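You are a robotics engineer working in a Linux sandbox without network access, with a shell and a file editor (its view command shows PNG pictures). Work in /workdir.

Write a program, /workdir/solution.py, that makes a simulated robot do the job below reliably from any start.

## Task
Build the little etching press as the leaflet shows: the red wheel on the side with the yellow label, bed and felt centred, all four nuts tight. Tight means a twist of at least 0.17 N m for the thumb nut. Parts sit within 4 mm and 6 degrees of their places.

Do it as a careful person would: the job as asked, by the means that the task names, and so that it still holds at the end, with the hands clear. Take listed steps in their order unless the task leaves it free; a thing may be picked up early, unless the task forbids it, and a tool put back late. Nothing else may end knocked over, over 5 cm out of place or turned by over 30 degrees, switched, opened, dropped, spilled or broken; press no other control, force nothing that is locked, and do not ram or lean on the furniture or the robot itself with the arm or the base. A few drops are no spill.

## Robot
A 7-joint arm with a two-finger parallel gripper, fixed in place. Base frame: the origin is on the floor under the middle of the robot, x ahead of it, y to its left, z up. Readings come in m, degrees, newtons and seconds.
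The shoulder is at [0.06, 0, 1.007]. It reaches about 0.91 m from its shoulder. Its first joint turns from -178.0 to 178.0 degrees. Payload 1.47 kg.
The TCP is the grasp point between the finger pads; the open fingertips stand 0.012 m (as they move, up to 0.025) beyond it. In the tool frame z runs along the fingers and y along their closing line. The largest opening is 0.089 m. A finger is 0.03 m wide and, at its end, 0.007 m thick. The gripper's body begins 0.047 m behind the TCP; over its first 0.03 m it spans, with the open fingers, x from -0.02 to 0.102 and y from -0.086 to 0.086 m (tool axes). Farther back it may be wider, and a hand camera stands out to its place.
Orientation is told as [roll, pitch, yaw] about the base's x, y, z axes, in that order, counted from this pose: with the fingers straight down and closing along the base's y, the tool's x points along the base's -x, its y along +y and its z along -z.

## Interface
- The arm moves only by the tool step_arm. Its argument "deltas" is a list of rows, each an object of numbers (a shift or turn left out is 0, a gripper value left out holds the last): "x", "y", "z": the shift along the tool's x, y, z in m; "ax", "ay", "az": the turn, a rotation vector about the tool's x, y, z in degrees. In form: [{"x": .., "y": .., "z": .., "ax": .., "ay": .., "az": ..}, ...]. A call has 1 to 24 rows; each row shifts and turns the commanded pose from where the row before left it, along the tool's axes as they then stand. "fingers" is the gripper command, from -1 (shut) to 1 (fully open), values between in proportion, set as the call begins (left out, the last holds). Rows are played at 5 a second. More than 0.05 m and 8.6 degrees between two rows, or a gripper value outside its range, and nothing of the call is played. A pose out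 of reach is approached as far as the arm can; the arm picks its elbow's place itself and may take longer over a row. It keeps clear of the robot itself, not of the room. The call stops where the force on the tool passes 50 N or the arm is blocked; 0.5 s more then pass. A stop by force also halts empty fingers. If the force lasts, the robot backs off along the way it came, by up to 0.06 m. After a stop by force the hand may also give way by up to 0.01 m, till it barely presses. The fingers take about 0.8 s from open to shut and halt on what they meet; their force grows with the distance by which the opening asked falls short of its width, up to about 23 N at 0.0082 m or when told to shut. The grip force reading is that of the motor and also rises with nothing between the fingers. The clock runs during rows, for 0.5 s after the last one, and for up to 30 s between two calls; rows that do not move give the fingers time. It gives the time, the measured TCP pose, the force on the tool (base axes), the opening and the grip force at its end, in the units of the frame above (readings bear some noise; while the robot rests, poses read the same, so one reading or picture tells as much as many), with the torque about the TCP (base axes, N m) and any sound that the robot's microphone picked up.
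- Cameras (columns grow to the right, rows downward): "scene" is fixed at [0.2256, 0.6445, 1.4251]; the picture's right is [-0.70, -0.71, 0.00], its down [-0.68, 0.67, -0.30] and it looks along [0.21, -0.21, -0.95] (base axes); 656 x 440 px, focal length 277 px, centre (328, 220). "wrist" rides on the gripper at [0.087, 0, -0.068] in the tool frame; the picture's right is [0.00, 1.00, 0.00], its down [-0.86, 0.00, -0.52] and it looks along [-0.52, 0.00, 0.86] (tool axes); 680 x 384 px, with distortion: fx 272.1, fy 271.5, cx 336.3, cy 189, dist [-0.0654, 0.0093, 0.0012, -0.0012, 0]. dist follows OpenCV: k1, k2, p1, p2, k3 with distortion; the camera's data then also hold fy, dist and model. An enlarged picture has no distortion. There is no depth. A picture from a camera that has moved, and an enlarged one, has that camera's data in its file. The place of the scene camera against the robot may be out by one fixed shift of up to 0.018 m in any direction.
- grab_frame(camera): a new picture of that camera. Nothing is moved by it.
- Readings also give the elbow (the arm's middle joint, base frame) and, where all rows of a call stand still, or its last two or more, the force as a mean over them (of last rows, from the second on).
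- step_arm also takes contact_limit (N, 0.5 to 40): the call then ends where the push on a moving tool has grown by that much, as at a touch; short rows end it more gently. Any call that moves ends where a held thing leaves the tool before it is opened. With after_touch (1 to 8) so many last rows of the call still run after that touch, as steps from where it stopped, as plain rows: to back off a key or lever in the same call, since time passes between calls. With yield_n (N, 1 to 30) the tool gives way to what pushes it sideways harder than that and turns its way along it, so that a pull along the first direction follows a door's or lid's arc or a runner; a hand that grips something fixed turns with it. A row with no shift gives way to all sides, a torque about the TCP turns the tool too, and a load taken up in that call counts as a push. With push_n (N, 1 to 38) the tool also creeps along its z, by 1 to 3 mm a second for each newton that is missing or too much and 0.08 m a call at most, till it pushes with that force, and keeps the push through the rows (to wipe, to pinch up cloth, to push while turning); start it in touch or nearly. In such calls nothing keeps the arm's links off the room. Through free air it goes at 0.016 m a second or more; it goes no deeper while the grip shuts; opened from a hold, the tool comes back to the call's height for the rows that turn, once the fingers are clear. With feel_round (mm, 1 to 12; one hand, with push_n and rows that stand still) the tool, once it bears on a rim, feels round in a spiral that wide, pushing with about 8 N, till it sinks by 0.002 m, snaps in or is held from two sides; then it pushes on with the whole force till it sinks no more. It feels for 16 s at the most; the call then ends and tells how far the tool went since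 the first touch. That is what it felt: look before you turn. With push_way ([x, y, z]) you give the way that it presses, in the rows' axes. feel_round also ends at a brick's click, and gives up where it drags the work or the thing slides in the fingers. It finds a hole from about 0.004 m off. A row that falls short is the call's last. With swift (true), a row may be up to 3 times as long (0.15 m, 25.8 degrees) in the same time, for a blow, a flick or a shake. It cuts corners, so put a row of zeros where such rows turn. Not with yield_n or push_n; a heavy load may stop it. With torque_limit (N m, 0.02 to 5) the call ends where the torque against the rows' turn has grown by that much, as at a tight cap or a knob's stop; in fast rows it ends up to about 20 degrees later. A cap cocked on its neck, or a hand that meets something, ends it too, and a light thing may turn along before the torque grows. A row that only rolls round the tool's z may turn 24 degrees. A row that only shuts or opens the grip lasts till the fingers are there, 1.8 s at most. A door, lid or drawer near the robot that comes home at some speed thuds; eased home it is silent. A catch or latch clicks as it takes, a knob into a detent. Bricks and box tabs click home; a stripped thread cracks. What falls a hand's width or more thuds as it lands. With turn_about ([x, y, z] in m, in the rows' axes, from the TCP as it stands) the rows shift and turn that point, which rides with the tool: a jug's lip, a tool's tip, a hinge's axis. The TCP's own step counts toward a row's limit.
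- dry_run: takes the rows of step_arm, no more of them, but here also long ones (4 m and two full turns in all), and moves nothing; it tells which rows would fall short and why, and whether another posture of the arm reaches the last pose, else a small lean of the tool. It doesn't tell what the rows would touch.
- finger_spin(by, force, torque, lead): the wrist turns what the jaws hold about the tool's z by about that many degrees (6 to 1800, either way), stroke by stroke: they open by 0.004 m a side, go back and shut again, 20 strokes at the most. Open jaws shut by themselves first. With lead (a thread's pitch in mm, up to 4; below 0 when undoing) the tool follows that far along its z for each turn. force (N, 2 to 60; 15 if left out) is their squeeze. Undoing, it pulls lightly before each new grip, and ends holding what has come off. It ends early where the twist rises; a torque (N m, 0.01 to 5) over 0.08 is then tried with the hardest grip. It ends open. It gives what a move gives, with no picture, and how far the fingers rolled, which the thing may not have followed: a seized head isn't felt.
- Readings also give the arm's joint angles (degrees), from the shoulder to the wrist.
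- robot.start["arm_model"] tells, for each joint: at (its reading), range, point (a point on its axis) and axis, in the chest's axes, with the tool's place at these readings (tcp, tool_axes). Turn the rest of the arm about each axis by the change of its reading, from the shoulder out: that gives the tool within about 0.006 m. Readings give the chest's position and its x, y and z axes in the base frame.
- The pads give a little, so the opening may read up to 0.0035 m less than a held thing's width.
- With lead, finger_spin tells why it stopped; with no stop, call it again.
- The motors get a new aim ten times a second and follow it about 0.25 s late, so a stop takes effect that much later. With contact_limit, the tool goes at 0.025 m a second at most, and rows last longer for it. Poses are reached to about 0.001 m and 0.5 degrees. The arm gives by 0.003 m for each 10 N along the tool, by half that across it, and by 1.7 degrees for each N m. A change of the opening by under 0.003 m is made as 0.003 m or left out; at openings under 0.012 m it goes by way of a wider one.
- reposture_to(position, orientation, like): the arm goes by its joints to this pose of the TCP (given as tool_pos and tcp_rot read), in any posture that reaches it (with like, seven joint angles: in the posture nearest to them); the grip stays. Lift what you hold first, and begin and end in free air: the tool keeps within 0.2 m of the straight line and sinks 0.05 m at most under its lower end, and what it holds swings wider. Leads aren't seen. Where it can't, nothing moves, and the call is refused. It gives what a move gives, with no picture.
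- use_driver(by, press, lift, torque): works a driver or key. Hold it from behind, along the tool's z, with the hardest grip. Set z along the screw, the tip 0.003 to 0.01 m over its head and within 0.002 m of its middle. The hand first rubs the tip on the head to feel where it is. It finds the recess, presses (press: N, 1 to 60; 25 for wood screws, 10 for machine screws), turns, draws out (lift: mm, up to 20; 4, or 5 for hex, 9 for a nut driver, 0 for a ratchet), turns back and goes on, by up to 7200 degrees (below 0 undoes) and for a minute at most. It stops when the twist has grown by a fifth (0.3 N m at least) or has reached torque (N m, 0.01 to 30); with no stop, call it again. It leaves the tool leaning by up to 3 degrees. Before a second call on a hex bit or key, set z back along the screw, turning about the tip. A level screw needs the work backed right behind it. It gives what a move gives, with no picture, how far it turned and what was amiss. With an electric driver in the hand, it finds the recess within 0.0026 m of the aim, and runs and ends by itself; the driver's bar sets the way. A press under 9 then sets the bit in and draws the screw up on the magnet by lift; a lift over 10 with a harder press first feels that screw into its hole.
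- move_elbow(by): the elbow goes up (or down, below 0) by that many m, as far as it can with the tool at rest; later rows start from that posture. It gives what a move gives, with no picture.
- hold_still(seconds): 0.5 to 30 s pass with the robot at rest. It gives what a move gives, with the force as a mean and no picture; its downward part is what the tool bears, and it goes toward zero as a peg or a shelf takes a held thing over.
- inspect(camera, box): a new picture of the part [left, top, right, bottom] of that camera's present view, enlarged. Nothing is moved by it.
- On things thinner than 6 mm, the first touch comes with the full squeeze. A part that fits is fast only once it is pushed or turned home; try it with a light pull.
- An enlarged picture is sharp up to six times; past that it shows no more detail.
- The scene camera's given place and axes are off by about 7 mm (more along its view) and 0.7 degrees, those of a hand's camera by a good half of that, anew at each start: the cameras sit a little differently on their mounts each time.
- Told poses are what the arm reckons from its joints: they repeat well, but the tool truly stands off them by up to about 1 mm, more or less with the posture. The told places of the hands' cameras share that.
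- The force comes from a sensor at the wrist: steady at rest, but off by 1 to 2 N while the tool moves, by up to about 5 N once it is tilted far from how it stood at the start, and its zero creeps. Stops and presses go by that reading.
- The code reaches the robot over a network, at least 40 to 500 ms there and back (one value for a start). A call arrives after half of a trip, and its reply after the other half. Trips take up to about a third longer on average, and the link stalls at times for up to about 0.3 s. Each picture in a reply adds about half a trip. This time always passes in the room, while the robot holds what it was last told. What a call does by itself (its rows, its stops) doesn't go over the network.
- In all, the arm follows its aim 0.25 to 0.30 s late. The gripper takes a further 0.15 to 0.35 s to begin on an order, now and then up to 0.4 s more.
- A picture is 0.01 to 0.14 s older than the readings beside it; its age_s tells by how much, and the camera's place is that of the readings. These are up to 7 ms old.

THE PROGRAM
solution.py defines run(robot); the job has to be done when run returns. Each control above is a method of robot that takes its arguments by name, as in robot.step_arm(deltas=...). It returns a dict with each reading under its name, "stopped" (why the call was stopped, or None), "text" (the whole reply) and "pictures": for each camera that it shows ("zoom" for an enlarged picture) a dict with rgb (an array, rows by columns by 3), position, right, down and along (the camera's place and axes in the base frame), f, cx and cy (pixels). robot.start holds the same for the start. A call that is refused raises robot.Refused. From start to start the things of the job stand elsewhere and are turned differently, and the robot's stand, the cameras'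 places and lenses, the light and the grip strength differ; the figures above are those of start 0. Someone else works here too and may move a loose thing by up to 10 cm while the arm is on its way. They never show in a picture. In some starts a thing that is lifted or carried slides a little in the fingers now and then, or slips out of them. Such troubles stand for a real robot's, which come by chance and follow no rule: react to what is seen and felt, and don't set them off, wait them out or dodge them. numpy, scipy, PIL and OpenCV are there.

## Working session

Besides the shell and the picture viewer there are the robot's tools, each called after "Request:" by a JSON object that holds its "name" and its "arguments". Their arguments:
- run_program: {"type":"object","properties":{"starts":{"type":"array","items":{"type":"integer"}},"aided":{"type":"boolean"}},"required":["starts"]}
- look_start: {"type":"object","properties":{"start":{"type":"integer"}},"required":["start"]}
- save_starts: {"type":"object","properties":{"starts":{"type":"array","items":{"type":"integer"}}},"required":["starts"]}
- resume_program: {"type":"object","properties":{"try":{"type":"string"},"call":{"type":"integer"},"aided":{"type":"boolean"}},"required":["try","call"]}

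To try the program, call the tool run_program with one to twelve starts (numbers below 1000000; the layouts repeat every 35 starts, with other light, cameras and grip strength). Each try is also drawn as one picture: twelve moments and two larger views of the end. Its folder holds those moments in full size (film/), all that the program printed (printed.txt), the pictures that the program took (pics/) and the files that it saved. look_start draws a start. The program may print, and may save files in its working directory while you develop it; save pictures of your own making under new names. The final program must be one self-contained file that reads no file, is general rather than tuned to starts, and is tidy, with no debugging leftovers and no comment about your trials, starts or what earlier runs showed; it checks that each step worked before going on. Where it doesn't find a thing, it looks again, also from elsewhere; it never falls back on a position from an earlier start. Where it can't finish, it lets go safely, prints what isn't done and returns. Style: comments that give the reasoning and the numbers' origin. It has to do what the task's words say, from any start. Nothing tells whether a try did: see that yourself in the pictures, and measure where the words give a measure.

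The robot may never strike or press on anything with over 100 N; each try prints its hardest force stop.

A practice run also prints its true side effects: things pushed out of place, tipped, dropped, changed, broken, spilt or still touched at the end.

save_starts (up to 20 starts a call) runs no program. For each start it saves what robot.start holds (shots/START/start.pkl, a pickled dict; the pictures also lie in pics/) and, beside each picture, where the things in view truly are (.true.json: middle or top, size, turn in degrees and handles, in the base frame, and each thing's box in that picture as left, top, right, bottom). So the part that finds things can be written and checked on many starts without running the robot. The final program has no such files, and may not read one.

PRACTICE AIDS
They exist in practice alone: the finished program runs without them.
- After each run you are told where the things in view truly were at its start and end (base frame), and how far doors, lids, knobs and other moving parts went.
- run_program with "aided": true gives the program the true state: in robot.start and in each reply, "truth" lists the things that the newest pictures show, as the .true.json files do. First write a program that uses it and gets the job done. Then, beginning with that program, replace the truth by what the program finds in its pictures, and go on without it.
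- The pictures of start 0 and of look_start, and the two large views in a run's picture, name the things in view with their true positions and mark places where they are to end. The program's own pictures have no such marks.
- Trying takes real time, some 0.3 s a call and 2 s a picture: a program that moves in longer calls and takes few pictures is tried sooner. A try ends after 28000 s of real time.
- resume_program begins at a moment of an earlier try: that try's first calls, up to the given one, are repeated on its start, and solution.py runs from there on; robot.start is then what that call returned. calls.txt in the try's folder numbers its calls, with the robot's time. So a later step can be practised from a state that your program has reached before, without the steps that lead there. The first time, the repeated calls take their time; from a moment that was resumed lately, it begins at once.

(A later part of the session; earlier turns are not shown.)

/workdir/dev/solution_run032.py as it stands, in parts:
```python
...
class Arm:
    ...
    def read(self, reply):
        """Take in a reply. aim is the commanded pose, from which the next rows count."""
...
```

Request:
{"name": "run_program", "arguments": {"starts": [159,160,161,162,163,164,165,166], "aided": false}}

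```text
start 159: the program ran to its end; ended at 2127 s after 638 calls; force stops 0; side effects: none; picture: runs/034_start159/film.png
truly, at the start (base frame, m): press frame middle [0.32, 0.519, 0.795], turned -41.0 degrees; drive roller middle [0.168, 0.59, 0.778], turned -41.0 degrees; press bed middle [0.141, 0.739, 0.76], turned -41.0 degrees; felt pad middle [0.05, 0.679, 0.758], turned -41.0 degrees; top roller middle [0.057, 0.613, 0.761], turned -138.0 degrees; brass bearing middle [0.393, 0.274, 0.756], turned 105.0 degrees; pressure block middle [0.449, 0.391, 0.756], turned 153.0 degrees; yoke bar middle [0.477, 0.41, 0.761], turned -45.0 degrees; brass bearing middle [0.448, 0.344, 0.756], turned -45.0 degrees; pressure block middle [0.544, 0.143, 0.748], turned -76.0 degrees; yoke bar middle [0.552, 0.335, 0.761], turned -45.0 degrees; thumb nut middle [0.373, 0.37, 0.755], turned 15.0 degrees; thumb nut middle [0.408, 0.32, 0.755], turned -118.0 degrees; thumb nut middle [0.427, 0.247, 0.755], turned 65.0 degrees; thumb nut middle [0.626, 0.248, 0.747], turned 66.0 degrees; roller board middle [0.118, 0.667, 0.756], turned -41.0 degrees
truly, at the end (base frame, m): press frame middle [0.321, 0.519, 0.795], turned -41.0 degrees; drive roller middle [0.314, 0.511, 0.774], turned -41.0 degrees; press bed middle [0.319, 0.52, 0.79], turned 139.0 degrees; felt pad middle [0.321, 0.52, 0.794], turned 140.0 degrees; top roller middle [0.321, 0.52, 0.809], turned 139.0 degrees; pressure block middle [0.344, 0.547, 0.825], turned 139.0 degrees; yoke bar middle [0.344, 0.548, 0.837], turned -41.0 degrees; brass bearing middle [0.345, 0.548, 0.77], turned 139.0 degrees; pressure block middle [0.297, 0.492, 0.825], turned 140.0 degrees;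 yoke bar middle [0.297, 0.491, 0.837], turned -41.0 degrees; thumb nut middle [0.365, 0.53, 0.849], turned 141.0 degrees; thumb nut middle [0.276, 0.509, 0.849], turned 9.0 degrees; thumb nut middle [0.317, 0.474, 0.849], turned -179.0 degrees; thumb nut middle [0.324, 0.565, 0.849], turned -143.0 degrees; press leaflet middle [0.461, 0.651, 0.873], turned -45.0 degrees; roller board middle [0.118, 0.667, 0.756], turned -41.0 degrees
The press is built.

start 160: the program ran to its end; ended at 2003 s after 599 calls; force stops 0; side effects: none; picture: runs/034_start160/film.png
truly, at the start (base frame, m): press frame middle [0.418, 0.419, 0.795], turned -44.0 degrees; drive roller middle [0.26, 0.477, 0.778], turned -45.0 degrees; press bed middle [0.244, 0.628, 0.76], turned -45.0 degrees; felt pad middle [0.148, 0.575, 0.758], turned -45.0 degrees; top roller middle [0.214, 0.51, 0.77], turned -45.0 degrees; brass bearing middle [0.471, 0.218, 0.756], turned -105.0 degrees; pressure block middle [0.655, 0.289, 0.754], turned 68.0 degrees; yoke bar middle [0.583, 0.304, 0.761], turned -45.0 degrees; brass bearing middle [0.544, 0.282, 0.756], turned 88.0 degrees; pressure block middle [0.744, 0.267, 0.748], turned -85.0 degrees; yoke bar middle [0.658, 0.229, 0.761], turned -45.0 degrees; thumb nut middle [0.435, 0.281, 0.747], turned 18.0 degrees; thumb nut middle [0.508, 0.192, 0.755], turned -45.0 degrees; thumb nut middle [0.563, 0.172, 0.755], turned 17.0 degrees; thumb nut middle [0.691, 0.102, 0.747], turned 138.0 degrees; fittings board middle [0.571, 0.217, 0.748], turned -45.0 degrees
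truly, at the end (base frame, m): press frame middle [0.418, 0.419, 0.795], turned -44.0 degrees; drive roller middle [0.412, 0.411, 0.774], turned -44.0 degrees; press bed middle [0.419, 0.419, 0.79], turned -44.0 degrees; felt pad middle [0.419, 0.419, 0.794], turned 136.0 degrees; top roller middle [0.419, 0.42, 0.809], turned -44.0 degrees; pressure block middle [0.444, 0.446, 0.824], turned 136.0 degrees; yoke bar middle [0.444, 0.445, 0.837], turned -44.0 degrees; brass bearing middle [0.444, 0.446, 0.77], turned 136.0 degrees; pressure block middle [0.393, 0.393, 0.824], turned -44.0 degrees; yoke bar middle [0.393, 0.392, 0.837], turned -44.0 degrees; thumb nut middle [0.464, 0.427, 0.849], turned 177.0 degrees; thumb nut middle [0.373, 0.411, 0.849], turned 140.0 degrees; thumb nut middle [0.412, 0.373, 0.849], turned -168.0 degrees; thumb nut middle [0.425, 0.464, 0.849], turned 110.0 degrees; press leaflet middle [0.565, 0.537, 0.873], turned -45.0 degrees; roller board middle [0.216, 0.557, 0.756], turned -45.0 degrees
Looking again: the jaws did not get the bearing.
The press is built.

start 161: the program ran to its end; ended at 2413 s after 855 calls; force stops 0; side effects: none; picture: runs/034_start161/film.png
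truly, at the start (base frame, m): press frame middle [0.37, 0.432, 0.795], turned -129.0 degrees; drive roller middle [0.185, 0.533, 0.778], turned -47.0 degrees; press bed middle [0.175, 0.685, 0.76], turned -47.0 degrees; felt pad middle [0.077, 0.636, 0.758], turned -47.0 degrees; top roller middle [0.14, 0.568, 0.77], turned -47.0 degrees; brass bearing middle [0.447, 0.345, 0.756], turned -45.0 degrees; pressure block middle [0.48, 0.356, 0.756], turned -50.0 degrees; yoke bar middle [0.512, 0.375, 0.761], turned -45.0 degrees; brass bearing middle [0.525, 0.286, 0.756], turned 155.0 degrees; pressure block middle [0.75, 0.29, 0.748], turned -124.0 degrees; yoke bar middle [0.587, 0.3, 0.761], turned -45.0 degrees; thumb nut middle [0.376, 0.311, 0.755], turned -162.0 degrees; thumb nut middle [0.437, 0.263, 0.755], turned -45.0 degrees; thumb nut middle [0.479, 0.242, 0.755], turned 159.0 degrees; thumb nut middle [0.592, 0.146, 0.747], turned 177.0 degrees; fittings board middle [0.5, 0.288, 0.748], turned -45.0 degrees
truly, at the end (base frame, m): press frame middle [0.37, 0.432, 0.795], turned -129.0 degrees; drive roller middle [0.361, 0.44, 0.774], turned -129.0 degrees; press bed middle [0.37, 0.432, 0.79], turned -129.0 degrees; felt pad middle [0.369, 0.431, 0.794], turned -129.0 degrees; top roller middle [0.37, 0.431, 0.809], turned 51.0 degrees; brass bearing middle [0.398, 0.409, 0.77], turned 51.0 degrees; pressure block middle [0.399, 0.408, 0.825], turned 51.0 degrees; yoke bar middle [0.398, 0.409, 0.837], turned -130.0 degrees; pressure block middle [0.341, 0.454, 0.825], turned -129.0 degrees; yoke bar middle [0.341, 0.456, 0.837], turned 51.0 degrees; thumb nut middle [0.415, 0.429, 0.849], turned 150.0 degrees; thumb nut middle [0.381,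 0.387, 0.849], turned -16.0 degrees; thumb nut middle [0.358, 0.476, 0.849], turned -153.0 degrees; thumb nut middle [0.324, 0.434, 0.849], turned -34.0 degrees; press leaflet middle [0.481, 0.623, 0.873], turned -45.0 degrees; fittings board middle [0.5, 0.288, 0.748], turned -45.0 degrees
Looking again: the yoke bar slipped from the jaws.
Looking again: the thumb nut slipped from the jaws.
Looking again: the thumb nut slipped from the jaws.
Looking again: the thumb nut slipped from the jaws.
The press is built.

start 162: the program ran to its end; ended at 2255 s after 733 calls; force stops 0; side effects: none; picture: runs/034_start162/film.png
truly, at the start (base frame, m): press frame middle [0.412, 0.444, 0.795], turned -120.0 degrees; drive roller middle [0.284, 0.512, 0.778], turned -49.0 degrees; press bed middle [0.28, 0.664, 0.76], turned -49.0 degrees; felt pad middle [0.181, 0.619, 0.758], turned -49.0 degrees; top roller middle [0.24, 0.549, 0.77], turned -49.0 degrees; brass bearing middle [0.549, 0.341, 0.756], turned -84.0 degrees; pressure block middle [0.651, 0.258, 0.756], turned 4.0 degrees; yoke bar middle [0.618, 0.339, 0.761], turned -45.0 degrees; brass bearing middle [0.587, 0.301, 0.756], turned 173.0 degrees; pressure block middle [0.797, 0.272, 0.748], turned -107.0 degrees; yoke bar middle [0.693, 0.264, 0.761], turned -45.0 degrees; thumb nut middle [0.477, 0.261, 0.755], turned -176.0 degrees; thumb nut middle [0.543, 0.228, 0.755], turned -45.0 degrees; thumb nut middle [0.581, 0.189, 0.755], turned -45.0 degrees; thumb nut middle [0.66, 0.156, 0.755], turned 91.0 degrees; fittings board middle [0.606, 0.252, 0.748], turned -45.0 degrees
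truly, at the end (base frame, m): press frame middle [0.412, 0.444, 0.795], turned -120.0 degrees; drive roller middle [0.404, 0.448, 0.774], turned -120.0 degrees; press bed middle [0.412, 0.443, 0.79], turned 60.0 degrees; felt pad middle [0.413, 0.443, 0.794], turned -121.0 degrees; top roller middle [0.413, 0.443, 0.809], turned -121.0 degrees; brass bearing middle [0.444, 0.425, 0.77], turned 60.0 degrees; pressure block middle [0.444, 0.425, 0.825], turned 60.0 degrees; yoke bar middle [0.445, 0.426, 0.837], turned 60.0 degrees; pressure block middle [0.38, 0.462, 0.825], turned -120.0 degrees; yoke bar middle [0.381, 0.462, 0.837], turned 60.0 degrees; thumb nut middle [0.431, 0.402, 0.849], turned -166.0 degrees; thumb nut middle [0.393, 0.486, 0.849], turned -34.0 degrees; thumb nut middle [0.366, 0.439, 0.849], turned -38.0 degrees; thumb nut middle [0.457, 0.449, 0.849], turned 101.0 degrees; press leaflet middle [0.595, 0.581, 0.873], turned -45.0 degrees; fittings board middle [0.606, 0.252, 0.748], turned -45.0 degrees
Looking again: the jaws did not get the drive roller.
Looking again: the yoke bar slipped from the jaws.
The press is built.

start 163: the program ran to its end; ended at 2436 s after 688 calls; force stops 0; side effects: none; picture: runs/034_start163/film.png
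truly, at the start (base frame, m): press frame middle [0.401, 0.531, 0.795], turned 139.0 degrees; drive roller middle [0.222, 0.578, 0.778], turned -49.0 degrees; press bed middle [0.218, 0.73, 0.76], turned -49.0 degrees; felt pad middle [0.119, 0.684, 0.758], turned -49.0 degrees; top roller middle [0.179, 0.615, 0.77], turned -49.0 degrees; brass bearing middle [0.453, 0.38, 0.756], turned -8.0 degrees; pressure block middle [0.556, 0.307, 0.756], turned -45.0 degrees; yoke bar middle [0.547, 0.41, 0.761], turned -45.0 degrees; brass bearing middle [0.506, 0.356, 0.756], turned -30.0 degrees; pressure block middle [0.734, 0.264, 0.748], turned 4.0 degrees; yoke bar middle [0.622, 0.335, 0.761], turned -45.0 degrees; thumb nut middle [0.386, 0.37, 0.747], turned 97.0 degrees; thumb nut middle [0.447, 0.331, 0.755], turned 137.0 degrees; thumb nut middle [0.511, 0.26, 0.755], turned -45.0 degrees; thumb nut middle [0.614, 0.274, 0.755], turned 38.0 degrees; roller board middle [0.185, 0.662, 0.756], turned -49.0 degrees
truly, at the end (base frame, m): press frame middle [0.401, 0.531, 0.795], turned 139.0 degrees; drive roller middle [0.408, 0.539, 0.774], turned 139.0 degrees; press bed middle [0.401, 0.53, 0.79], turned -41.0 degrees; felt pad middle [0.401, 0.53, 0.794], turned -41.0 degrees; top roller middle [0.4, 0.53, 0.809], turned -41.0 degrees; brass bearing middle [0.376, 0.503, 0.77], turned 139.0 degrees; pressure block middle [0.376, 0.503, 0.824], turned -41.0 degrees; yoke bar middle [0.377, 0.503, 0.837], turned -41.0 degrees; brass bearing middle [0.425, 0.559, 0.77], turned 139.0 degrees; pressure block middle [0.425, 0.559, 0.824], turned 139.0 degrees; yoke bar middle [0.425, 0.559, 0.837], turned -41.0 degrees; thumb nut middle [0.356, 0.521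, 0.849], turned 65.0 degrees; thumb nut middle [0.446, 0.541, 0.849], turned 81.0 degrees; thumb nut middle [0.405, 0.577, 0.849], turned 148.0 degrees; thumb nut middle [0.397, 0.485, 0.849], turned 164.0 degrees; press leaflet middle [0.524, 0.652, 0.873], turned -45.0 degrees
Looking again: the yoke bar slipped from the jaws.
Looking again: the thumb nut slipped from the jaws.
The press is built.

start 164: the program ran to its end; ended at 2085 s after 643 calls; force stops 0; side effects: none; picture: runs/034_start164/film.png
truly, at the start (base frame, m): press frame middle [0.405, 0.466, 0.795], turned -31.0 degrees; drive roller middle [0.254, 0.521, 0.77], turned 135.0 degrees; press bed middle [0.253, 0.705, 0.76], turned -45.0 degrees; felt pad middle [0.157, 0.652, 0.758], turned -45.0 degrees; top roller middle [0.222, 0.587, 0.77], turned -45.0 degrees; brass bearing middle [0.499, 0.378, 0.755], turned -10.0 degrees; pressure block middle [0.591, 0.271, 0.756], turned -45.0 degrees; yoke bar middle [0.583, 0.375, 0.761], turned -45.0 degrees; brass bearing middle [0.556, 0.293, 0.756], turned -60.0 degrees; pressure block middle [0.781, 0.275, 0.748], turned -113.0 degrees; yoke bar middle [0.658, 0.3, 0.761], turned -45.0 degrees; thumb nut middle [0.48, 0.295, 0.755], turned -18.0 degrees; thumb nut middle [0.508, 0.263, 0.755], turned -45.0 degrees; thumb nut middle [0.546, 0.225, 0.755], turned -45.0 degrees; thumb nut middle [0.681, 0.186, 0.747], turned 36.0 degrees; fittings board middle [0.571, 0.288, 0.748], turned -45.0 degrees
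truly, at the end (base frame, m): press frame middle [0.405, 0.466, 0.795], turned -31.0 degrees; drive roller middle [0.4, 0.456, 0.774], turned -31.0 degrees; press bed middle [0.406, 0.465, 0.79], turned -32.0 degrees; felt pad middle [0.406, 0.466, 0.794], turned 149.0 degrees; top roller middle [0.406, 0.466, 0.809], turned -31.0 degrees; brass bearing middle [0.425, 0.497, 0.77], turned 149.0 degrees; pressure block middle [0.425, 0.497, 0.824], turned -31.0 degrees; yoke bar middle [0.425, 0.497, 0.837], turned -32.0 degrees; brass bearing middle [0.386, 0.434, 0.77], turned 149.0 degrees; pressure block middle [0.386, 0.434, 0.824], turned 149.0 degrees; yoke bar middle [0.386, 0.434, 0.837], turned -32.0 degrees; thumb nut middle [0.448, 0.483, 0.849], turned 154.0 degrees; thumb nut middle [0.363, 0.448, 0.849], turned -65.0 degrees; thumb nut middle [0.409, 0.42, 0.849], turned 119.0 degrees; thumb nut middle [0.401, 0.511, 0.849], turned -132.0 degrees; press leaflet middle [0.566, 0.608, 0.873], turned -45.0 degrees
Looking again: the thumb nut has been moved.
The press is built.

start 165: the program ran to its end; ended at 2094 s after 647 calls; force stops 0; side effects: none; picture: runs/034_start165/film.png
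truly, at the start (base frame, m): press frame middle [0.36, 0.41, 0.795], turned -160.0 degrees; drive roller middle [0.245, 0.513, 0.778], turned -44.0 degrees; press bed middle [0.225, 0.664, 0.76], turned -44.0 degrees; felt pad middle [0.131, 0.608, 0.758], turned -44.0 degrees; top roller middle [0.198, 0.545, 0.77], turned -44.0 degrees; brass bearing middle [0.47, 0.335, 0.756], turned 82.0 degrees; pressure block middle [0.567, 0.232, 0.756], turned -92.0 degrees; yoke bar middle [0.547, 0.339, 0.761], turned -45.0 degrees; brass bearing middle [0.493, 0.281, 0.756], turned 101.0 degrees; pressure block middle [0.648, 0.129, 0.748], turned 91.0 degrees; yoke bar middle [0.622, 0.264, 0.761], turned -45.0 degrees; thumb nut middle [0.394, 0.285, 0.752], turned -138.0 degrees; thumb nut middle [0.472, 0.228, 0.755], turned -45.0 degrees; thumb nut middle [0.537, 0.198, 0.755], turned -155.0 degrees; thumb nut middle [0.685, 0.264, 0.749], turned -88.0 degrees; press leaflet middle [0.525, 0.581, 0.873], turned -45.0 degrees
truly, at the end (base frame, m): press frame middle [0.36, 0.409, 0.795], turned -160.0 degrees; drive roller middle [0.356, 0.421, 0.774], turned -160.0 degrees; press bed middle [0.36, 0.409, 0.79], turned -160.0 degrees; felt pad middle [0.36, 0.408, 0.794], turned -160.0 degrees; top roller middle [0.361, 0.408, 0.809], turned 20.0 degrees; brass bearing middle [0.373, 0.374, 0.77], turned 20.0 degrees; pressure block middle [0.373, 0.374, 0.824], turned -160.0 degrees; yoke bar middle [0.374, 0.374, 0.837], turned 20.0 degrees; pressure block middle [0.348, 0.444, 0.824], turned -160.0 degrees; yoke bar middle [0.347, 0.444, 0.837], turned 20.0 degrees; thumb nut middle [0.373, 0.453, 0.849], turned -91.0 degrees; thumb nut middle [0.347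, 0.365, 0.849], turned -23.0 degrees; thumb nut middle [0.322, 0.435, 0.849], turned -124.0 degrees; thumb nut middle [0.398, 0.384, 0.849], turned -77.0 degrees; fittings board middle [0.535, 0.252, 0.748], turned -45.0 degrees; press leaflet middle [0.525, 0.581, 0.873], turned -45.0 degrees
The press is built.

start 166: the program ran to its end; ended at 2088 s after 618 calls; force stops 0; side effects: none; picture: runs/034_start166/film.png
truly, at the start (base frame, m): press frame middle [0.475, 0.468, 0.795], turned -47.0 degrees; drive roller middle [0.281, 0.452, 0.763], turned 93.0 degrees; press bed middle [0.288, 0.67, 0.76], turned -45.0 degrees; felt pad middle [0.192, 0.617, 0.758], turned -45.0 degrees; top roller middle [0.258, 0.551, 0.77], turned -45.0 degrees; brass bearing middle [0.551, 0.231, 0.756], turned 144.0 degrees; pressure block middle [0.658, 0.243, 0.756], turned 40.0 degrees; yoke bar middle [0.618, 0.339, 0.761], turned -45.0 degrees; brass bearing middle [0.623, 0.261, 0.756], turned -110.0 degrees; pressure block middle [0.636, 0.133, 0.756], turned -135.0 degrees; yoke bar middle [0.693, 0.264, 0.761], turned -45.0 degrees; thumb nut middle [0.451, 0.298, 0.747], turned 134.0 degrees; thumb nut middle [0.499, 0.243, 0.755], turned 50.0 degrees; thumb nut middle [0.597, 0.199, 0.755], turned -48.0 degrees; thumb nut middle [0.805, 0.202, 0.747], turned 100.0 degrees; roller board middle [0.26, 0.599, 0.756], turned -45.0 degrees
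truly, at the end (base frame, m): press frame middle [0.475, 0.468, 0.795], turned -47.0 degrees; drive roller middle [0.468, 0.461, 0.774], turned -47.0 degrees; press bed middle [0.475, 0.468, 0.79], turned -47.0 degrees; felt pad middle [0.474, 0.468, 0.794], turned 133.0 degrees; top roller middle [0.475, 0.467, 0.809], turned -47.0 degrees; brass bearing middle [0.448, 0.443, 0.77], turned -47.0 degrees; pressure block middle [0.502, 0.493, 0.824], turned -47.0 degrees; yoke bar middle [0.502, 0.493, 0.837], turned -47.0 degrees; brass bearing middle [0.502, 0.494, 0.77], turned 133.0 degrees; pressure block middle [0.447, 0.442, 0.824], turned 133.0 degrees; yoke bar middle [0.448, 0.443, 0.837], turned -47.0 degrees; thumb nut middle [0.52, 0.474, 0.849], turned -114.0 degrees; thumb nut middle [0.429, 0.463, 0.849], turned 134.0 degrees; thumb nut middle [0.466, 0.423, 0.849], turned 18.0 degrees; thumb nut middle [0.483, 0.513, 0.849], turned 167.0 degrees; press leaflet middle [0.595, 0.581, 0.873], turned -45.0 degrees
The press is built.
```

```bash
cd /workdir && md5sum solution.py dev/solution_run032.py && wc -l solution.py && python3 -c "import ast;ast.parse(open('solution.py').read());print('parses')" && awk 'length>120' solution.py | wc -l && grep -nE "open\(|pickle|truth|imwrite|np\.save|np\.load|\.save\(|TODO|DEBUG|debug" solution.py; grep -niE "#.*(start [0-9]|trial|earlier run|tries|try [0-9])" solution.py; grep -nE "^(import|from) " solution.py; sed -n 1,60p solution.py
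```

```text
26189808564a7de58787f8767e7d43c9  solution.py
26189808564a7de58787f8767e7d43c9  dev/solution_run032.py
2388 solution.py
parses
0
13:import collections
14:import contextlib
15:import copy
16:import functools
17:import itertools
19:import cv2
20:import numpy as np
21:from scipy.ndimage import map_coordinates, maximum_filter1d
22:from scipy.spatial import ConvexHull, KDTree
23:from scipy.spatial.transform import Rotation
"""Build the little etching press.

The wrist camera is calibrated on the fingers and on the press frame. Every thing on
the bench is then found by fitting a solid model of it to the edges and colours in
pictures from several sides.

The seats are filled in the leaflet's order. For each, a part is measured from close
by, a grasp that is free at both ends of the move is planned, the part is measured
again in the jaws, and it is lowered by touch. A seat counts as filled only once the
part has been seen in it; a nut must also have stood up to the twist. Whatever turns
out otherwise than expected raises a Mishap, upon which the robot looks again.
"""
import collections
import contextlib
import copy
import functools
import itertools

import cv2
import numpy as np
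from scipy.ndimage import map_coordinates, maximum_filter1d
from scipy.spatial import ConvexHull, KDTree
from scipy.spatial.transform import Rotation

# ---------------------------------------------------------------------------
# Poses are 4 x 4 matrices. Lengths are in mm and angles in degrees; only the
# Arm and View classes see the robot's metres.
# ---------------------------------------------------------------------------
X, Y, Z = np.eye(3)


def unit(v):
    v = np.asarray(v, float)
    return v / np.maximum(np.linalg.norm(v, axis=-1, keepdims=True), 1e-12)


def shift(x=0.0, y=0.0, z=0.0):
    T = np.eye(4)
    T[:3, 3] = x, y, z
    return T


def turn(axis, degrees):
    T = np.eye(4)
    T[:3, :3] = cv2.Rodrigues(unit(axis) * np.radians(degrees))[0]
    return T


def pose(R, p):
    """One pose, or a row of them."""
    T = np.zeros(np.broadcast_shapes(np.shape(R)[:-2], np.shape(p)[:-1]) + (4, 4))
    T[..., :3, :3], T[..., :3, 3], T[..., 3, 3] = R, p, 1
    return T


def inv(T):
    return pose(T[:3, :3].T, -T[:3, :3].T @ T[:3, 3])


def about(point, T):
```

Request:
{"name": "run_program", "arguments": {"starts": [140,141,142,143,144,145,146,147]}}

```text
start 140: the program ran to its end; ended at 2238 s after 736 calls; force stops 0; side effects: none; picture: runs/035_start140/film.png
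truly, at the start (base frame, m): press frame middle [0.364, 0.51, 0.795], turned 133.0 degrees; drive roller middle [0.233, 0.589, 0.778], turned -45.0 degrees; press bed middle [0.217, 0.74, 0.76], turned -45.0 degrees; felt pad middle [0.131, 0.7, 0.758], turned -62.0 degrees; top roller middle [0.144, 0.613, 0.761], turned -31.0 degrees; brass bearing middle [0.46, 0.431, 0.748], turned -36.0 degrees; pressure block middle [0.486, 0.374, 0.756], turned -68.0 degrees; yoke bar middle [0.547, 0.41, 0.761], turned -45.0 degrees; brass bearing middle [0.519, 0.344, 0.756], turned -45.0 degrees; pressure block middle [0.628, 0.199, 0.748], turned -163.0 degrees; yoke bar middle [0.622, 0.335, 0.761], turned -45.0 degrees; thumb nut middle [0.434, 0.336, 0.755], turned -45.0 degrees; thumb nut middle [0.467, 0.278, 0.755], turned 97.0 degrees; thumb nut middle [0.514, 0.249, 0.755], turned -4.0 degrees; thumb nut middle [0.586, 0.224, 0.755], turned 79.0 degrees; fittings board middle [0.535, 0.323, 0.748], turned -45.0 degrees
truly, at the end (base frame, m): press frame middle [0.364, 0.51, 0.795], turned 133.0 degrees; drive roller middle [0.373, 0.518, 0.774], turned 133.0 degrees; press bed middle [0.364, 0.511, 0.79], turned -47.0 degrees; felt pad middle [0.364, 0.51, 0.794], turned 134.0 degrees; top roller middle [0.364, 0.51, 0.809], turned -47.0 degrees; brass bearing middle [0.337, 0.485, 0.77], turned -47.0 degrees; pressure block middle [0.337, 0.485, 0.824], turned 133.0 degrees; yoke bar middle [0.336, 0.485, 0.837], turned -47.0 degrees; brass bearing middle [0.391, 0.535, 0.77], turned 133.0 degrees; pressure block middle [0.391, 0.535, 0.824], turned 133.0 degrees; yoke bar middle [0.39, 0.536, 0.837], turned -46.0 degrees; thumb nut middle [0.318,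 0.505, 0.849], turned 117.0 degrees; thumb nut middle [0.409, 0.516, 0.849], turned 81.0 degrees; thumb nut middle [0.372, 0.555, 0.849], turned -30.0 degrees; thumb nut middle [0.355, 0.465, 0.849], turned -68.0 degrees; press leaflet middle [0.525, 0.652, 0.873], turned -45.0 degrees
Looking again: the thumb nut slipped from the jaws.
Looking again: the thumb nut slipped from the jaws.
The press is built.

start 141: the program ran to its end; ended at 2049 s after 568 calls; force stops 0; side effects: none; picture: runs/035_start141/film.png
truly, at the start (base frame, m): press frame middle [0.363, 0.502, 0.795], turned -46.0 degrees; drive roller middle [0.192, 0.544, 0.778], turned -48.0 degrees; press bed middle [0.183, 0.696, 0.76], turned -48.0 degrees; felt pad middle [0.071, 0.654, 0.758], turned -40.0 degrees; top roller middle [0.133, 0.618, 0.761], turned -42.0 degrees; brass bearing middle [0.419, 0.26, 0.756], turned -105.0 degrees; pressure block middle [0.456, 0.347, 0.756], turned -87.0 degrees; yoke bar middle [0.512, 0.375, 0.761], turned -45.0 degrees; brass bearing middle [0.518, 0.321, 0.756], turned 42.0 degrees; pressure block middle [0.675, 0.335, 0.748], turned 21.0 degrees; yoke bar middle [0.587, 0.3, 0.761], turned -45.0 degrees; thumb nut middle [0.399, 0.301, 0.755], turned -45.0 degrees; thumb nut middle [0.345, 0.336, 0.747], turned -151.0 degrees; thumb nut middle [0.48, 0.257, 0.755], turned -14.0 degrees; thumb nut middle [0.624, 0.217, 0.747], turned 77.0 degrees; fittings board middle [0.5, 0.288, 0.748], turned -45.0 degrees
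truly, at the end (base frame, m): press frame middle [0.363, 0.502, 0.795], turned -47.0 degrees; drive roller middle [0.356, 0.494, 0.774], turned -46.0 degrees; press bed middle [0.364, 0.502, 0.79], turned -46.0 degrees; felt pad middle [0.365, 0.501, 0.794], turned 133.0 degrees; top roller middle [0.364, 0.502, 0.809], turned -47.0 degrees; brass bearing middle [0.337, 0.476, 0.77], turned -46.0 degrees; pressure block middle [0.391, 0.527, 0.824], turned 133.0 degrees; yoke bar middle [0.39, 0.528, 0.837], turned -47.0 degrees; pressure block middle [0.337, 0.476, 0.824], turned -46.0 degrees; yoke bar middle [0.337, 0.476, 0.837], turned -47.0 degrees; thumb nut middle [0.318, 0.496, 0.849], turned 120.0 degrees; thumb nut middle [0.409, 0.507, 0.849], turned -52.0 degrees; thumb nut middle [0.355, 0.457, 0.849], turned 145.0 degrees; thumb nut middle [0.372, 0.547, 0.849], turned -150.0 degrees; press leaflet middle [0.457, 0.639, 0.873], turned -45.0 degrees; roller board middle [0.152, 0.627, 0.756], turned -48.0 degrees
The press is built.

start 142: the program ran to its end; ended at 1837 s after 563 calls; force stops 0; side effects: none; picture: runs/035_start142/film.png
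truly, at the start (base frame, m): press frame middle [0.261, 0.361, 0.795], turned 24.0 degrees; drive roller middle [0.162, 0.448, 0.778], turned -45.0 degrees; press bed middle [0.147, 0.599, 0.76], turned -45.0 degrees; felt pad middle [0.051, 0.546, 0.758], turned -45.0 degrees; top roller middle [0.085, 0.453, 0.766], turned 130.0 degrees; brass bearing middle [0.412, 0.239, 0.756], turned -45.0 degrees; pressure block middle [0.485, 0.165, 0.756], turned -45.0 degrees; yoke bar middle [0.477, 0.269, 0.761], turned -45.0 degrees; brass bearing middle [0.448, 0.202, 0.756], turned -45.0 degrees; pressure block middle [0.538, 0.16, 0.756], turned 51.0 degrees; yoke bar middle [0.552, 0.194, 0.761], turned -45.0 degrees; thumb nut middle [0.31, 0.216, 0.747], turned 174.0 degrees; thumb nut middle [0.347, 0.246, 0.747], turned 132.0 degrees; thumb nut middle [0.414, 0.137, 0.755], turned -166.0 degrees; thumb nut middle [0.638, 0.135, 0.747], turned 43.0 degrees; fittings board middle [0.465, 0.182, 0.748], turned -45.0 degrees
truly, at the end (base frame, m): press frame middle [0.26, 0.361, 0.795], turned 24.0 degrees; drive roller middle [0.265, 0.351, 0.774], turned 24.0 degrees; press bed middle [0.26, 0.36, 0.79], turned -156.0 degrees; felt pad middle [0.261, 0.36, 0.794], turned -156.0 degrees; top roller middle [0.261, 0.361, 0.809], turned 24.0 degrees; brass bearing middle [0.245, 0.394, 0.77], turned 24.0 degrees; pressure block middle [0.246, 0.395, 0.824], turned -156.0 degrees; yoke bar middle [0.246, 0.394, 0.837], turned 24.0 degrees; brass bearing middle [0.275, 0.327, 0.77], turned -156.0 degrees; pressure block middle [0.275, 0.327, 0.824], turned 24.0 degrees; yoke bar middle [0.276, 0.326, 0.837], turned -156.0 degrees; thumb nut middle [0.251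, 0.316, 0.849], turned -52.0 degrees; thumb nut middle [0.27, 0.406, 0.849], turned -84.0 degrees; thumb nut middle [0.3, 0.338, 0.849], turned -135.0 degrees; thumb nut middle [0.221, 0.384, 0.849], turned 18.0 degrees; press leaflet middle [0.47, 0.499, 0.873], turned -44.0 degrees
The press is built.

start 143: the program ran to its end; ended at 2640 s after 956 calls; force stops 0; side effects: none; picture: runs/035_start143/film.png
truly, at the start (base frame, m): press frame middle [0.371, 0.424, 0.795], turned -50.0 degrees; drive roller middle [0.223, 0.4, 0.762], turned -153.0 degrees; press bed middle [0.182, 0.634, 0.76], turned -45.0 degrees; felt pad middle [0.093, 0.587, 0.758], turned -58.0 degrees; top roller middle [0.143, 0.58, 0.765], turned -157.0 degrees; brass bearing middle [0.455, 0.291, 0.756], turned 57.0 degrees; pressure block middle [0.52, 0.201, 0.756], turned -45.0 degrees; yoke bar middle [0.512, 0.304, 0.761], turned -45.0 degrees; brass bearing middle [0.481, 0.221, 0.756], turned 88.0 degrees; pressure block middle [0.615, 0.163, 0.752], turned 136.0 degrees; yoke bar middle [0.587, 0.229, 0.761], turned -45.0 degrees; thumb nut middle [0.365, 0.284, 0.747], turned -131.0 degrees; thumb nut middle [0.437, 0.192, 0.755], turned -45.0 degrees; thumb nut middle [0.475, 0.154, 0.755], turned -45.0 degrees; thumb nut middle [0.554, 0.155, 0.755], turned -81.0 degrees; fittings board middle [0.5, 0.217, 0.748], turned -45.0 degrees
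truly, at the end (base frame, m): press frame middle [0.371, 0.424, 0.795], turned -50.0 degrees; drive roller middle [0.362, 0.416, 0.774], turned 130.0 degrees; press bed middle [0.37, 0.425, 0.79], turned 130.0 degrees; felt pad middle [0.371, 0.424, 0.794], turned -51.0 degrees; top roller middle [0.372, 0.425, 0.809], turned 130.0 degrees; brass bearing middle [0.4, 0.448, 0.77], turned 130.0 degrees; pressure block middle [0.4, 0.447, 0.824], turned -50.0 degrees; yoke bar middle [0.399, 0.448, 0.837], turned -50.0 degrees; pressure block middle [0.343, 0.4, 0.824], turned -50.0 degrees; yoke bar middle [0.342, 0.401, 0.837], turned -50.0 degrees; thumb nut middle [0.382, 0.468, 0.849], turned -138.0 degrees; thumb nut middle [0.417, 0.426, 0.849], turned 16.0 degrees; thumb nut middle [0.325, 0.421, 0.849], turned 16.0 degrees; thumb nut middle [0.36, 0.379, 0.849], turned -32.0 degrees; press leaflet middle [0.482, 0.56, 0.873], turned -44.0 degrees; fittings board middle [0.5, 0.217, 0.748], turned -45.0 degrees
Looking again: the drive roller slipped from the jaws.
Looking again: the drive roller would not go in.
Looking again: the thumb nut slipped from the jaws.
Looking again: the thumb nut slipped from the jaws.
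The press is built.

start 144: the program ran to its end; ended at 2264 s after 635 calls; force stops 0; side effects: none; picture: runs/035_start144/film.png
truly, at the start (base frame, m): press frame middle [0.33, 0.449, 0.795], turned -51.0 degrees; drive roller middle [0.163, 0.491, 0.778], turned -44.0 degrees; press bed middle [0.146, 0.643, 0.76], turned -44.0 degrees; felt pad middle [0.051, 0.588, 0.758], turned -44.0 degrees; top roller middle [0.117, 0.524, 0.77], turned -44.0 degrees; brass bearing middle [0.439, 0.206, 0.756], turned -65.0 degrees; pressure block middle [0.579, 0.3, 0.753], turned 23.0 degrees; yoke bar middle [0.477, 0.339, 0.761], turned -45.0 degrees; brass bearing middle [0.469, 0.242, 0.756], turned -65.0 degrees; pressure block middle [0.525, 0.167, 0.756], turned 36.0 degrees; yoke bar middle [0.552, 0.264, 0.761], turned -45.0 degrees; thumb nut middle [0.364, 0.266, 0.755], turned -45.0 degrees; thumb nut middle [0.308, 0.287, 0.747], turned -158.0 degrees; thumb nut middle [0.401, 0.224, 0.755], turned -135.0 degrees; thumb nut middle [0.594, 0.154, 0.747], turned -25.0 degrees; fittings board middle [0.465, 0.252, 0.748], turned -45.0 degrees
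truly, at the end (base frame, m): press frame middle [0.33, 0.449, 0.795], turned -51.0 degrees; drive roller middle [0.322, 0.443, 0.774], turned -51.0 degrees; press bed middle [0.331, 0.448, 0.79], turned 130.0 degrees; felt pad middle [0.329, 0.45, 0.794], turned 130.0 degrees; top roller middle [0.331, 0.45, 0.809], turned -51.0 degrees; pressure block middle [0.358, 0.472, 0.825], turned 129.0 degrees; yoke bar middle [0.358, 0.472, 0.837], turned -51.0 degrees; brass bearing middle [0.358, 0.472, 0.77], turned 129.0 degrees; pressure block middle [0.301, 0.425, 0.825], turned -51.0 degrees; yoke bar middle [0.302, 0.426, 0.837], turned -51.0 degrees; thumb nut middle [0.284, 0.447, 0.849], turned 150.0 degrees; thumb nut middle [0.376, 0.452, 0.849], turned -2.0 degrees; thumb nut middle [0.318, 0.405, 0.849], turned 48.0 degrees; thumb nut middle [0.341, 0.494, 0.849], turned -30.0 degrees; press leaflet middle [0.472, 0.566, 0.873], turned -44.0 degrees; fittings board middle [0.465, 0.252, 0.748], turned -45.0 degrees
The press is built.

start 145: the program ran to its end; ended at 2053 s after 660 calls; force stops 0; side effects: none; picture: runs/035_start145/film.png
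truly, at the start (base frame, m): press frame middle [0.318, 0.458, 0.795], turned -49.0 degrees; drive roller middle [0.166, 0.523, 0.778], turned -43.0 degrees; press bed middle [0.146, 0.674, 0.76], turned -43.0 degrees; felt pad middle [0.052, 0.618, 0.758], turned -43.0 degrees; top roller middle [0.061, 0.548, 0.761], turned 68.0 degrees; brass bearing middle [0.408, 0.323, 0.756], turned 146.0 degrees; pressure block middle [0.5, 0.23, 0.756], turned 143.0 degrees; yoke bar middle [0.477, 0.339, 0.761], turned -45.0 degrees; brass bearing middle [0.45, 0.294, 0.756], turned 96.0 degrees; pressure block middle [0.61, 0.227, 0.753], turned 114.0 degrees; yoke bar middle [0.552, 0.264, 0.761], turned -45.0 degrees; thumb nut middle [0.364, 0.289, 0.755], turned -11.0 degrees; thumb nut middle [0.404, 0.203, 0.755], turned -109.0 degrees; thumb nut middle [0.467, 0.199, 0.755], turned 138.0 degrees; thumb nut middle [0.548, 0.083, 0.747], turned -129.0 degrees; fittings board middle [0.465, 0.252, 0.748], turned -45.0 degrees
truly, at the end (base frame, m): press frame middle [0.318, 0.458, 0.795], turned -50.0 degrees; drive roller middle [0.311, 0.451, 0.774], turned -49.0 degrees; press bed middle [0.318, 0.459, 0.79], turned 130.0 degrees; felt pad middle [0.318, 0.459, 0.794], turned -50.0 degrees; top roller middle [0.319, 0.459, 0.809], turned 130.0 degrees; brass bearing middle [0.346, 0.482, 0.77], turned 131.0 degrees; pressure block middle [0.346, 0.482, 0.824], turned 130.0 degrees; yoke bar middle [0.346, 0.482, 0.837], turned -49.0 degrees; pressure block middle [0.289, 0.434, 0.824], turned -49.0 degrees; yoke bar middle [0.291, 0.434, 0.837], turned -50.0 degrees; thumb nut middle [0.364, 0.461, 0.849], turned 39.0 degrees; thumb nut middle [0.272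, 0.454, 0.849], turned -53.0 degrees; thumb nut middle [0.307, 0.413, 0.849], turned -178.0 degrees; thumb nut middle [0.329, 0.502, 0.849], turned 59.0 degrees; press leaflet middle [0.454, 0.581, 0.873], turned -45.0 degrees; fittings board middle [0.465, 0.252, 0.748], turned -45.0 degrees
Looking again: the bed would not go in.
Looking again: the thumb nut slipped from the jaws.
The press is built.

start 146: the program ran to its end; ended at 2096 s after 611 calls; force stops 0; side effects: none; picture: runs/035_start146/film.png
truly, at the start (base frame, m): press frame middle [0.371, 0.429, 0.795], turned -45.0 degrees; drive roller middle [0.19, 0.465, 0.778], turned -48.0 degrees; press bed middle [0.182, 0.617, 0.76], turned -48.0 degrees; felt pad middle [0.084, 0.569, 0.758], turned -48.0 degrees; top roller middle [0.146, 0.501, 0.77], turned -48.0 degrees; brass bearing middle [0.343, 0.265, 0.748], turned -166.0 degrees; pressure block middle [0.537, 0.228, 0.756], turned -152.0 degrees; yoke bar middle [0.512, 0.304, 0.761], turned -45.0 degrees; brass bearing middle [0.484, 0.237, 0.756], turned -45.0 degrees; pressure block middle [0.582, 0.088, 0.748], turned -152.0 degrees; yoke bar middle [0.587, 0.229, 0.761], turned -45.0 degrees; thumb nut middle [0.485, 0.165, 0.755], turned -40.0 degrees; thumb nut middle [0.455, 0.199, 0.755], turned 84.0 degrees; thumb nut middle [0.411, 0.311, 0.752], turned 41.0 degrees; thumb nut middle [0.643, 0.106, 0.747], turned 127.0 degrees; press leaflet middle [0.497, 0.535, 0.873], turned -45.0 degrees
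truly, at the end (base frame, m): press frame middle [0.371, 0.429, 0.795], turned -45.0 degrees; drive roller middle [0.364, 0.422, 0.774], turned -45.0 degrees; press bed middle [0.371, 0.43, 0.79], turned 135.0 degrees; felt pad middle [0.372, 0.429, 0.794], turned -45.0 degrees; top roller middle [0.372, 0.43, 0.809], turned -45.0 degrees; brass bearing middle [0.397, 0.456, 0.77], turned 135.0 degrees; pressure block middle [0.397, 0.456, 0.824], turned 136.0 degrees; yoke bar middle [0.397, 0.455, 0.837], turned -45.0 degrees; brass bearing middle [0.345, 0.403, 0.77], turned -45.0 degrees; pressure block middle [0.345, 0.403, 0.824], turned 135.0 degrees; yoke bar middle [0.345, 0.403, 0.837], turned -45.0 degrees; thumb nut middle [0.326, 0.422, 0.849], turned 5.0 degrees; thumb nut middle [0.416, 0.437, 0.849], turned 36.0 degrees; thumb nut middle [0.378, 0.475, 0.849], turned -36.0 degrees; thumb nut middle [0.364, 0.384, 0.849], turned -71.0 degrees; press leaflet middle [0.497, 0.535, 0.873], turned -45.0 degrees
The press is built.

start 147: the program ran to its end; ended at 2123 s after 613 calls; force stops 0; side effects: none; picture: runs/035_start147/film.png
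truly, at the start (base frame, m): press frame middle [0.343, 0.46, 0.795], turned -43.0 degrees; drive roller middle [0.146, 0.437, 0.759], turned 129.0 degrees; press bed middle [0.142, 0.67, 0.76], turned -44.0 degrees; felt pad middle [0.047, 0.615, 0.758], turned -44.0 degrees; top roller middle [0.113, 0.551, 0.77], turned -44.0 degrees; brass bearing middle [0.467, 0.195, 0.756], turned -76.0 degrees; pressure block middle [0.518, 0.238, 0.756], turned 140.0 degrees; yoke bar middle [0.477, 0.339, 0.761], turned -45.0 degrees; brass bearing middle [0.479, 0.286, 0.756], turned -65.0 degrees; pressure block middle [0.677, 0.237, 0.748], turned -79.0 degrees; yoke bar middle [0.552, 0.264, 0.761], turned -45.0 degrees; thumb nut middle [0.364, 0.266, 0.755], turned -45.0 degrees; thumb nut middle [0.419, 0.212, 0.755], turned -98.0 degrees; thumb nut middle [0.349, 0.338, 0.747], turned -74.0 degrees; thumb nut middle [0.564, 0.117, 0.747], turned -42.0 degrees; roller board middle [0.115, 0.599, 0.756], turned -44.0 degrees
truly, at the end (base frame, m): press frame middle [0.343, 0.46, 0.795], turned -43.0 degrees; drive roller middle [0.337, 0.453, 0.774], turned -43.0 degrees; press bed middle [0.344, 0.46, 0.79], turned 137.0 degrees; felt pad middle [0.344, 0.461, 0.794], turned -43.0 degrees; top roller middle [0.344, 0.46, 0.809], turned -43.0 degrees; pressure block middle [0.369, 0.487, 0.824], turned -43.0 degrees; yoke bar middle [0.368, 0.487, 0.837], turned -43.0 degrees; brass bearing middle [0.369, 0.487, 0.77], turned 137.0 degrees; pressure block middle [0.318, 0.432, 0.824], turned -43.0 degrees; yoke bar middle [0.318, 0.433, 0.837], turned -43.0 degrees; thumb nut middle [0.298, 0.451, 0.849], turned -1.0 degrees; thumb nut middle [0.338,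 0.414, 0.849], turned -71.0 degrees; thumb nut middle [0.388, 0.469, 0.849], turned 87.0 degrees; thumb nut middle [0.349, 0.505, 0.849], turned 13.0 degrees; press leaflet middle [0.424, 0.612, 0.873], turned -45.0 degrees; fittings board middle [0.465, 0.252, 0.748], turned -45.0 degrees
Looking again: the jaws did not get the pressure block.
The press is built.
```

View /workdir/runs/035_start143/film.png

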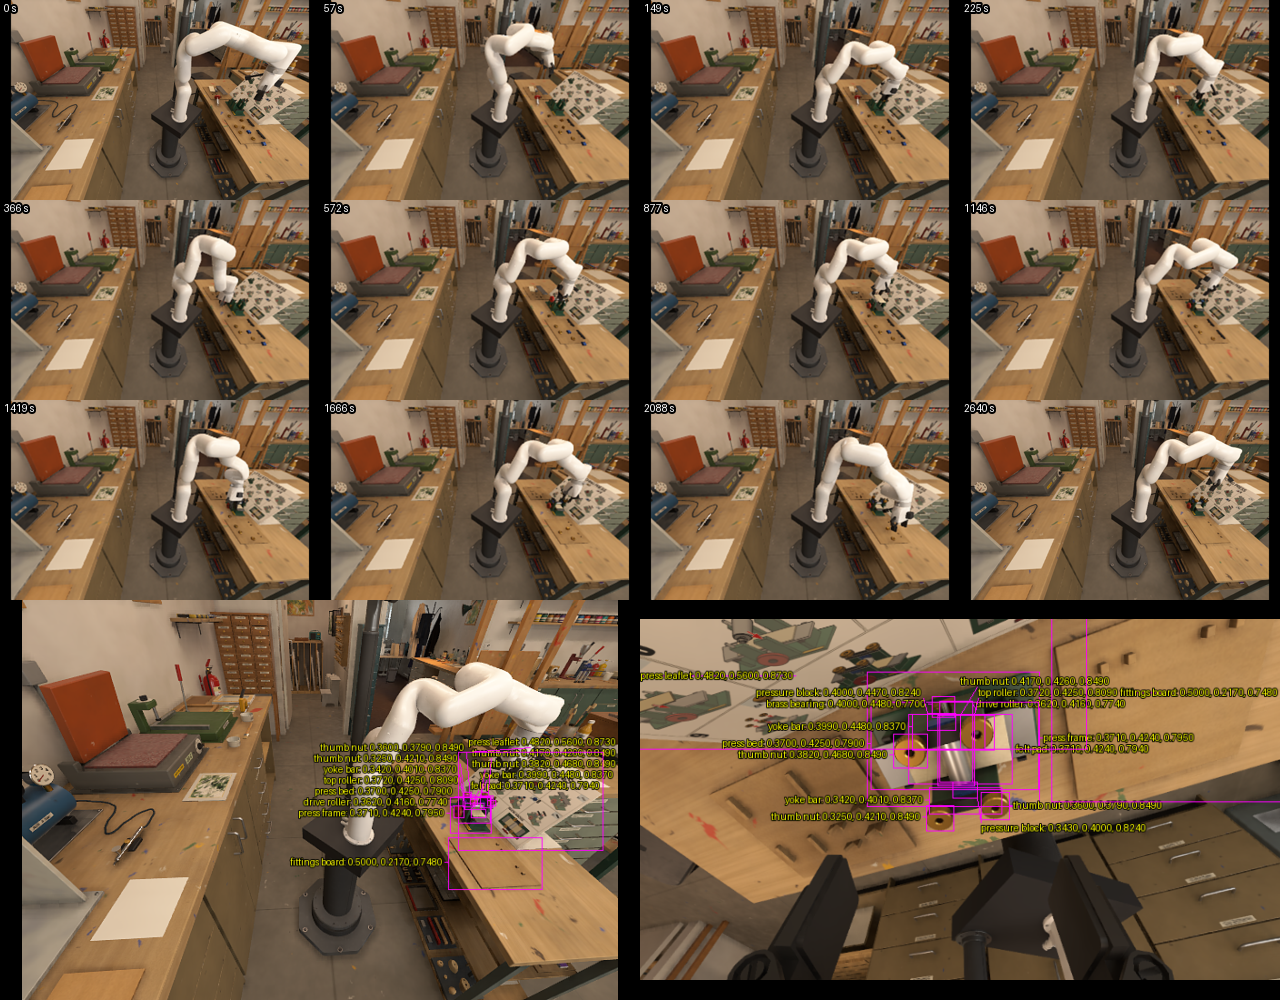

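```bash
cd /workdir && ls runs/035_start143 runs/035_start143/film; cat runs/035_start143/printed.txt; ls runs/035_start143/pics | tail -8
```

```text
runs/035_start143:
calls.txt
film
film.png
pics
printed.txt
solution.py

runs/035_start143/film:
00_0s.png
01_57s.png
02_149s.png
03_225s.png
04_366s.png
05_572s.png
06_877s.png
07_1146s.png
08_1419s.png
09_1666s.png
10_2088s.png
11_2640s.png
Looking again: the drive roller slipped from the jaws.
Looking again: the drive roller would not go in.
Looking again: the thumb nut slipped from the jaws.
Looking again: the thumb nut slipped from the jaws.
The press is built.
968_zoom.json
968_zoom.png
971_zoom.json
971_zoom.png
974_zoom.json
974_zoom.png
982_zoom.json
982_zoom.png
```

```bash
cd /workdir && python3 - <<'E'
import glob,os,cv2,numpy as np
fs=sorted(glob.glob('runs/035_start143/pics/*_zoom.png'),key=lambda f:int(os.path.basename(f).split('_')[0]))
sc=[]
for f in fs[-70:]:
    im=cv2.imread(f);h=cv2.cvtColor(im,cv2.COLOR_BGR2HSV)
    red=(((h[...,0]<6)|(h[...,0]>172))&(h[...,1]>150)&(h[...,2]>70)).mean()
    sc.append((red,f))
sc.sort(reverse=True)
pick=[f for _,f in sc[:3]]+fs[-3:]
t=[]
for f in pick:
    im=cv2.imread(f);s=min(480/im.shape[1],400/im.shape[0]);im=cv2.resize(im,None,fx=s,fy=s)
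    c=np.zeros((400,480,3),np.uint8);c[:im.shape[0],:im.shape[1]]=im
    cv2.putText(c,os.path.basename(f),(5,20),0,0.6,(0,255,255),2);t.append(c)
cv2.imwrite('m.png',np.vstack([np.hstack(t[:3]),np.hstack(t[3:])]))
E
```

```text
(no output)
```

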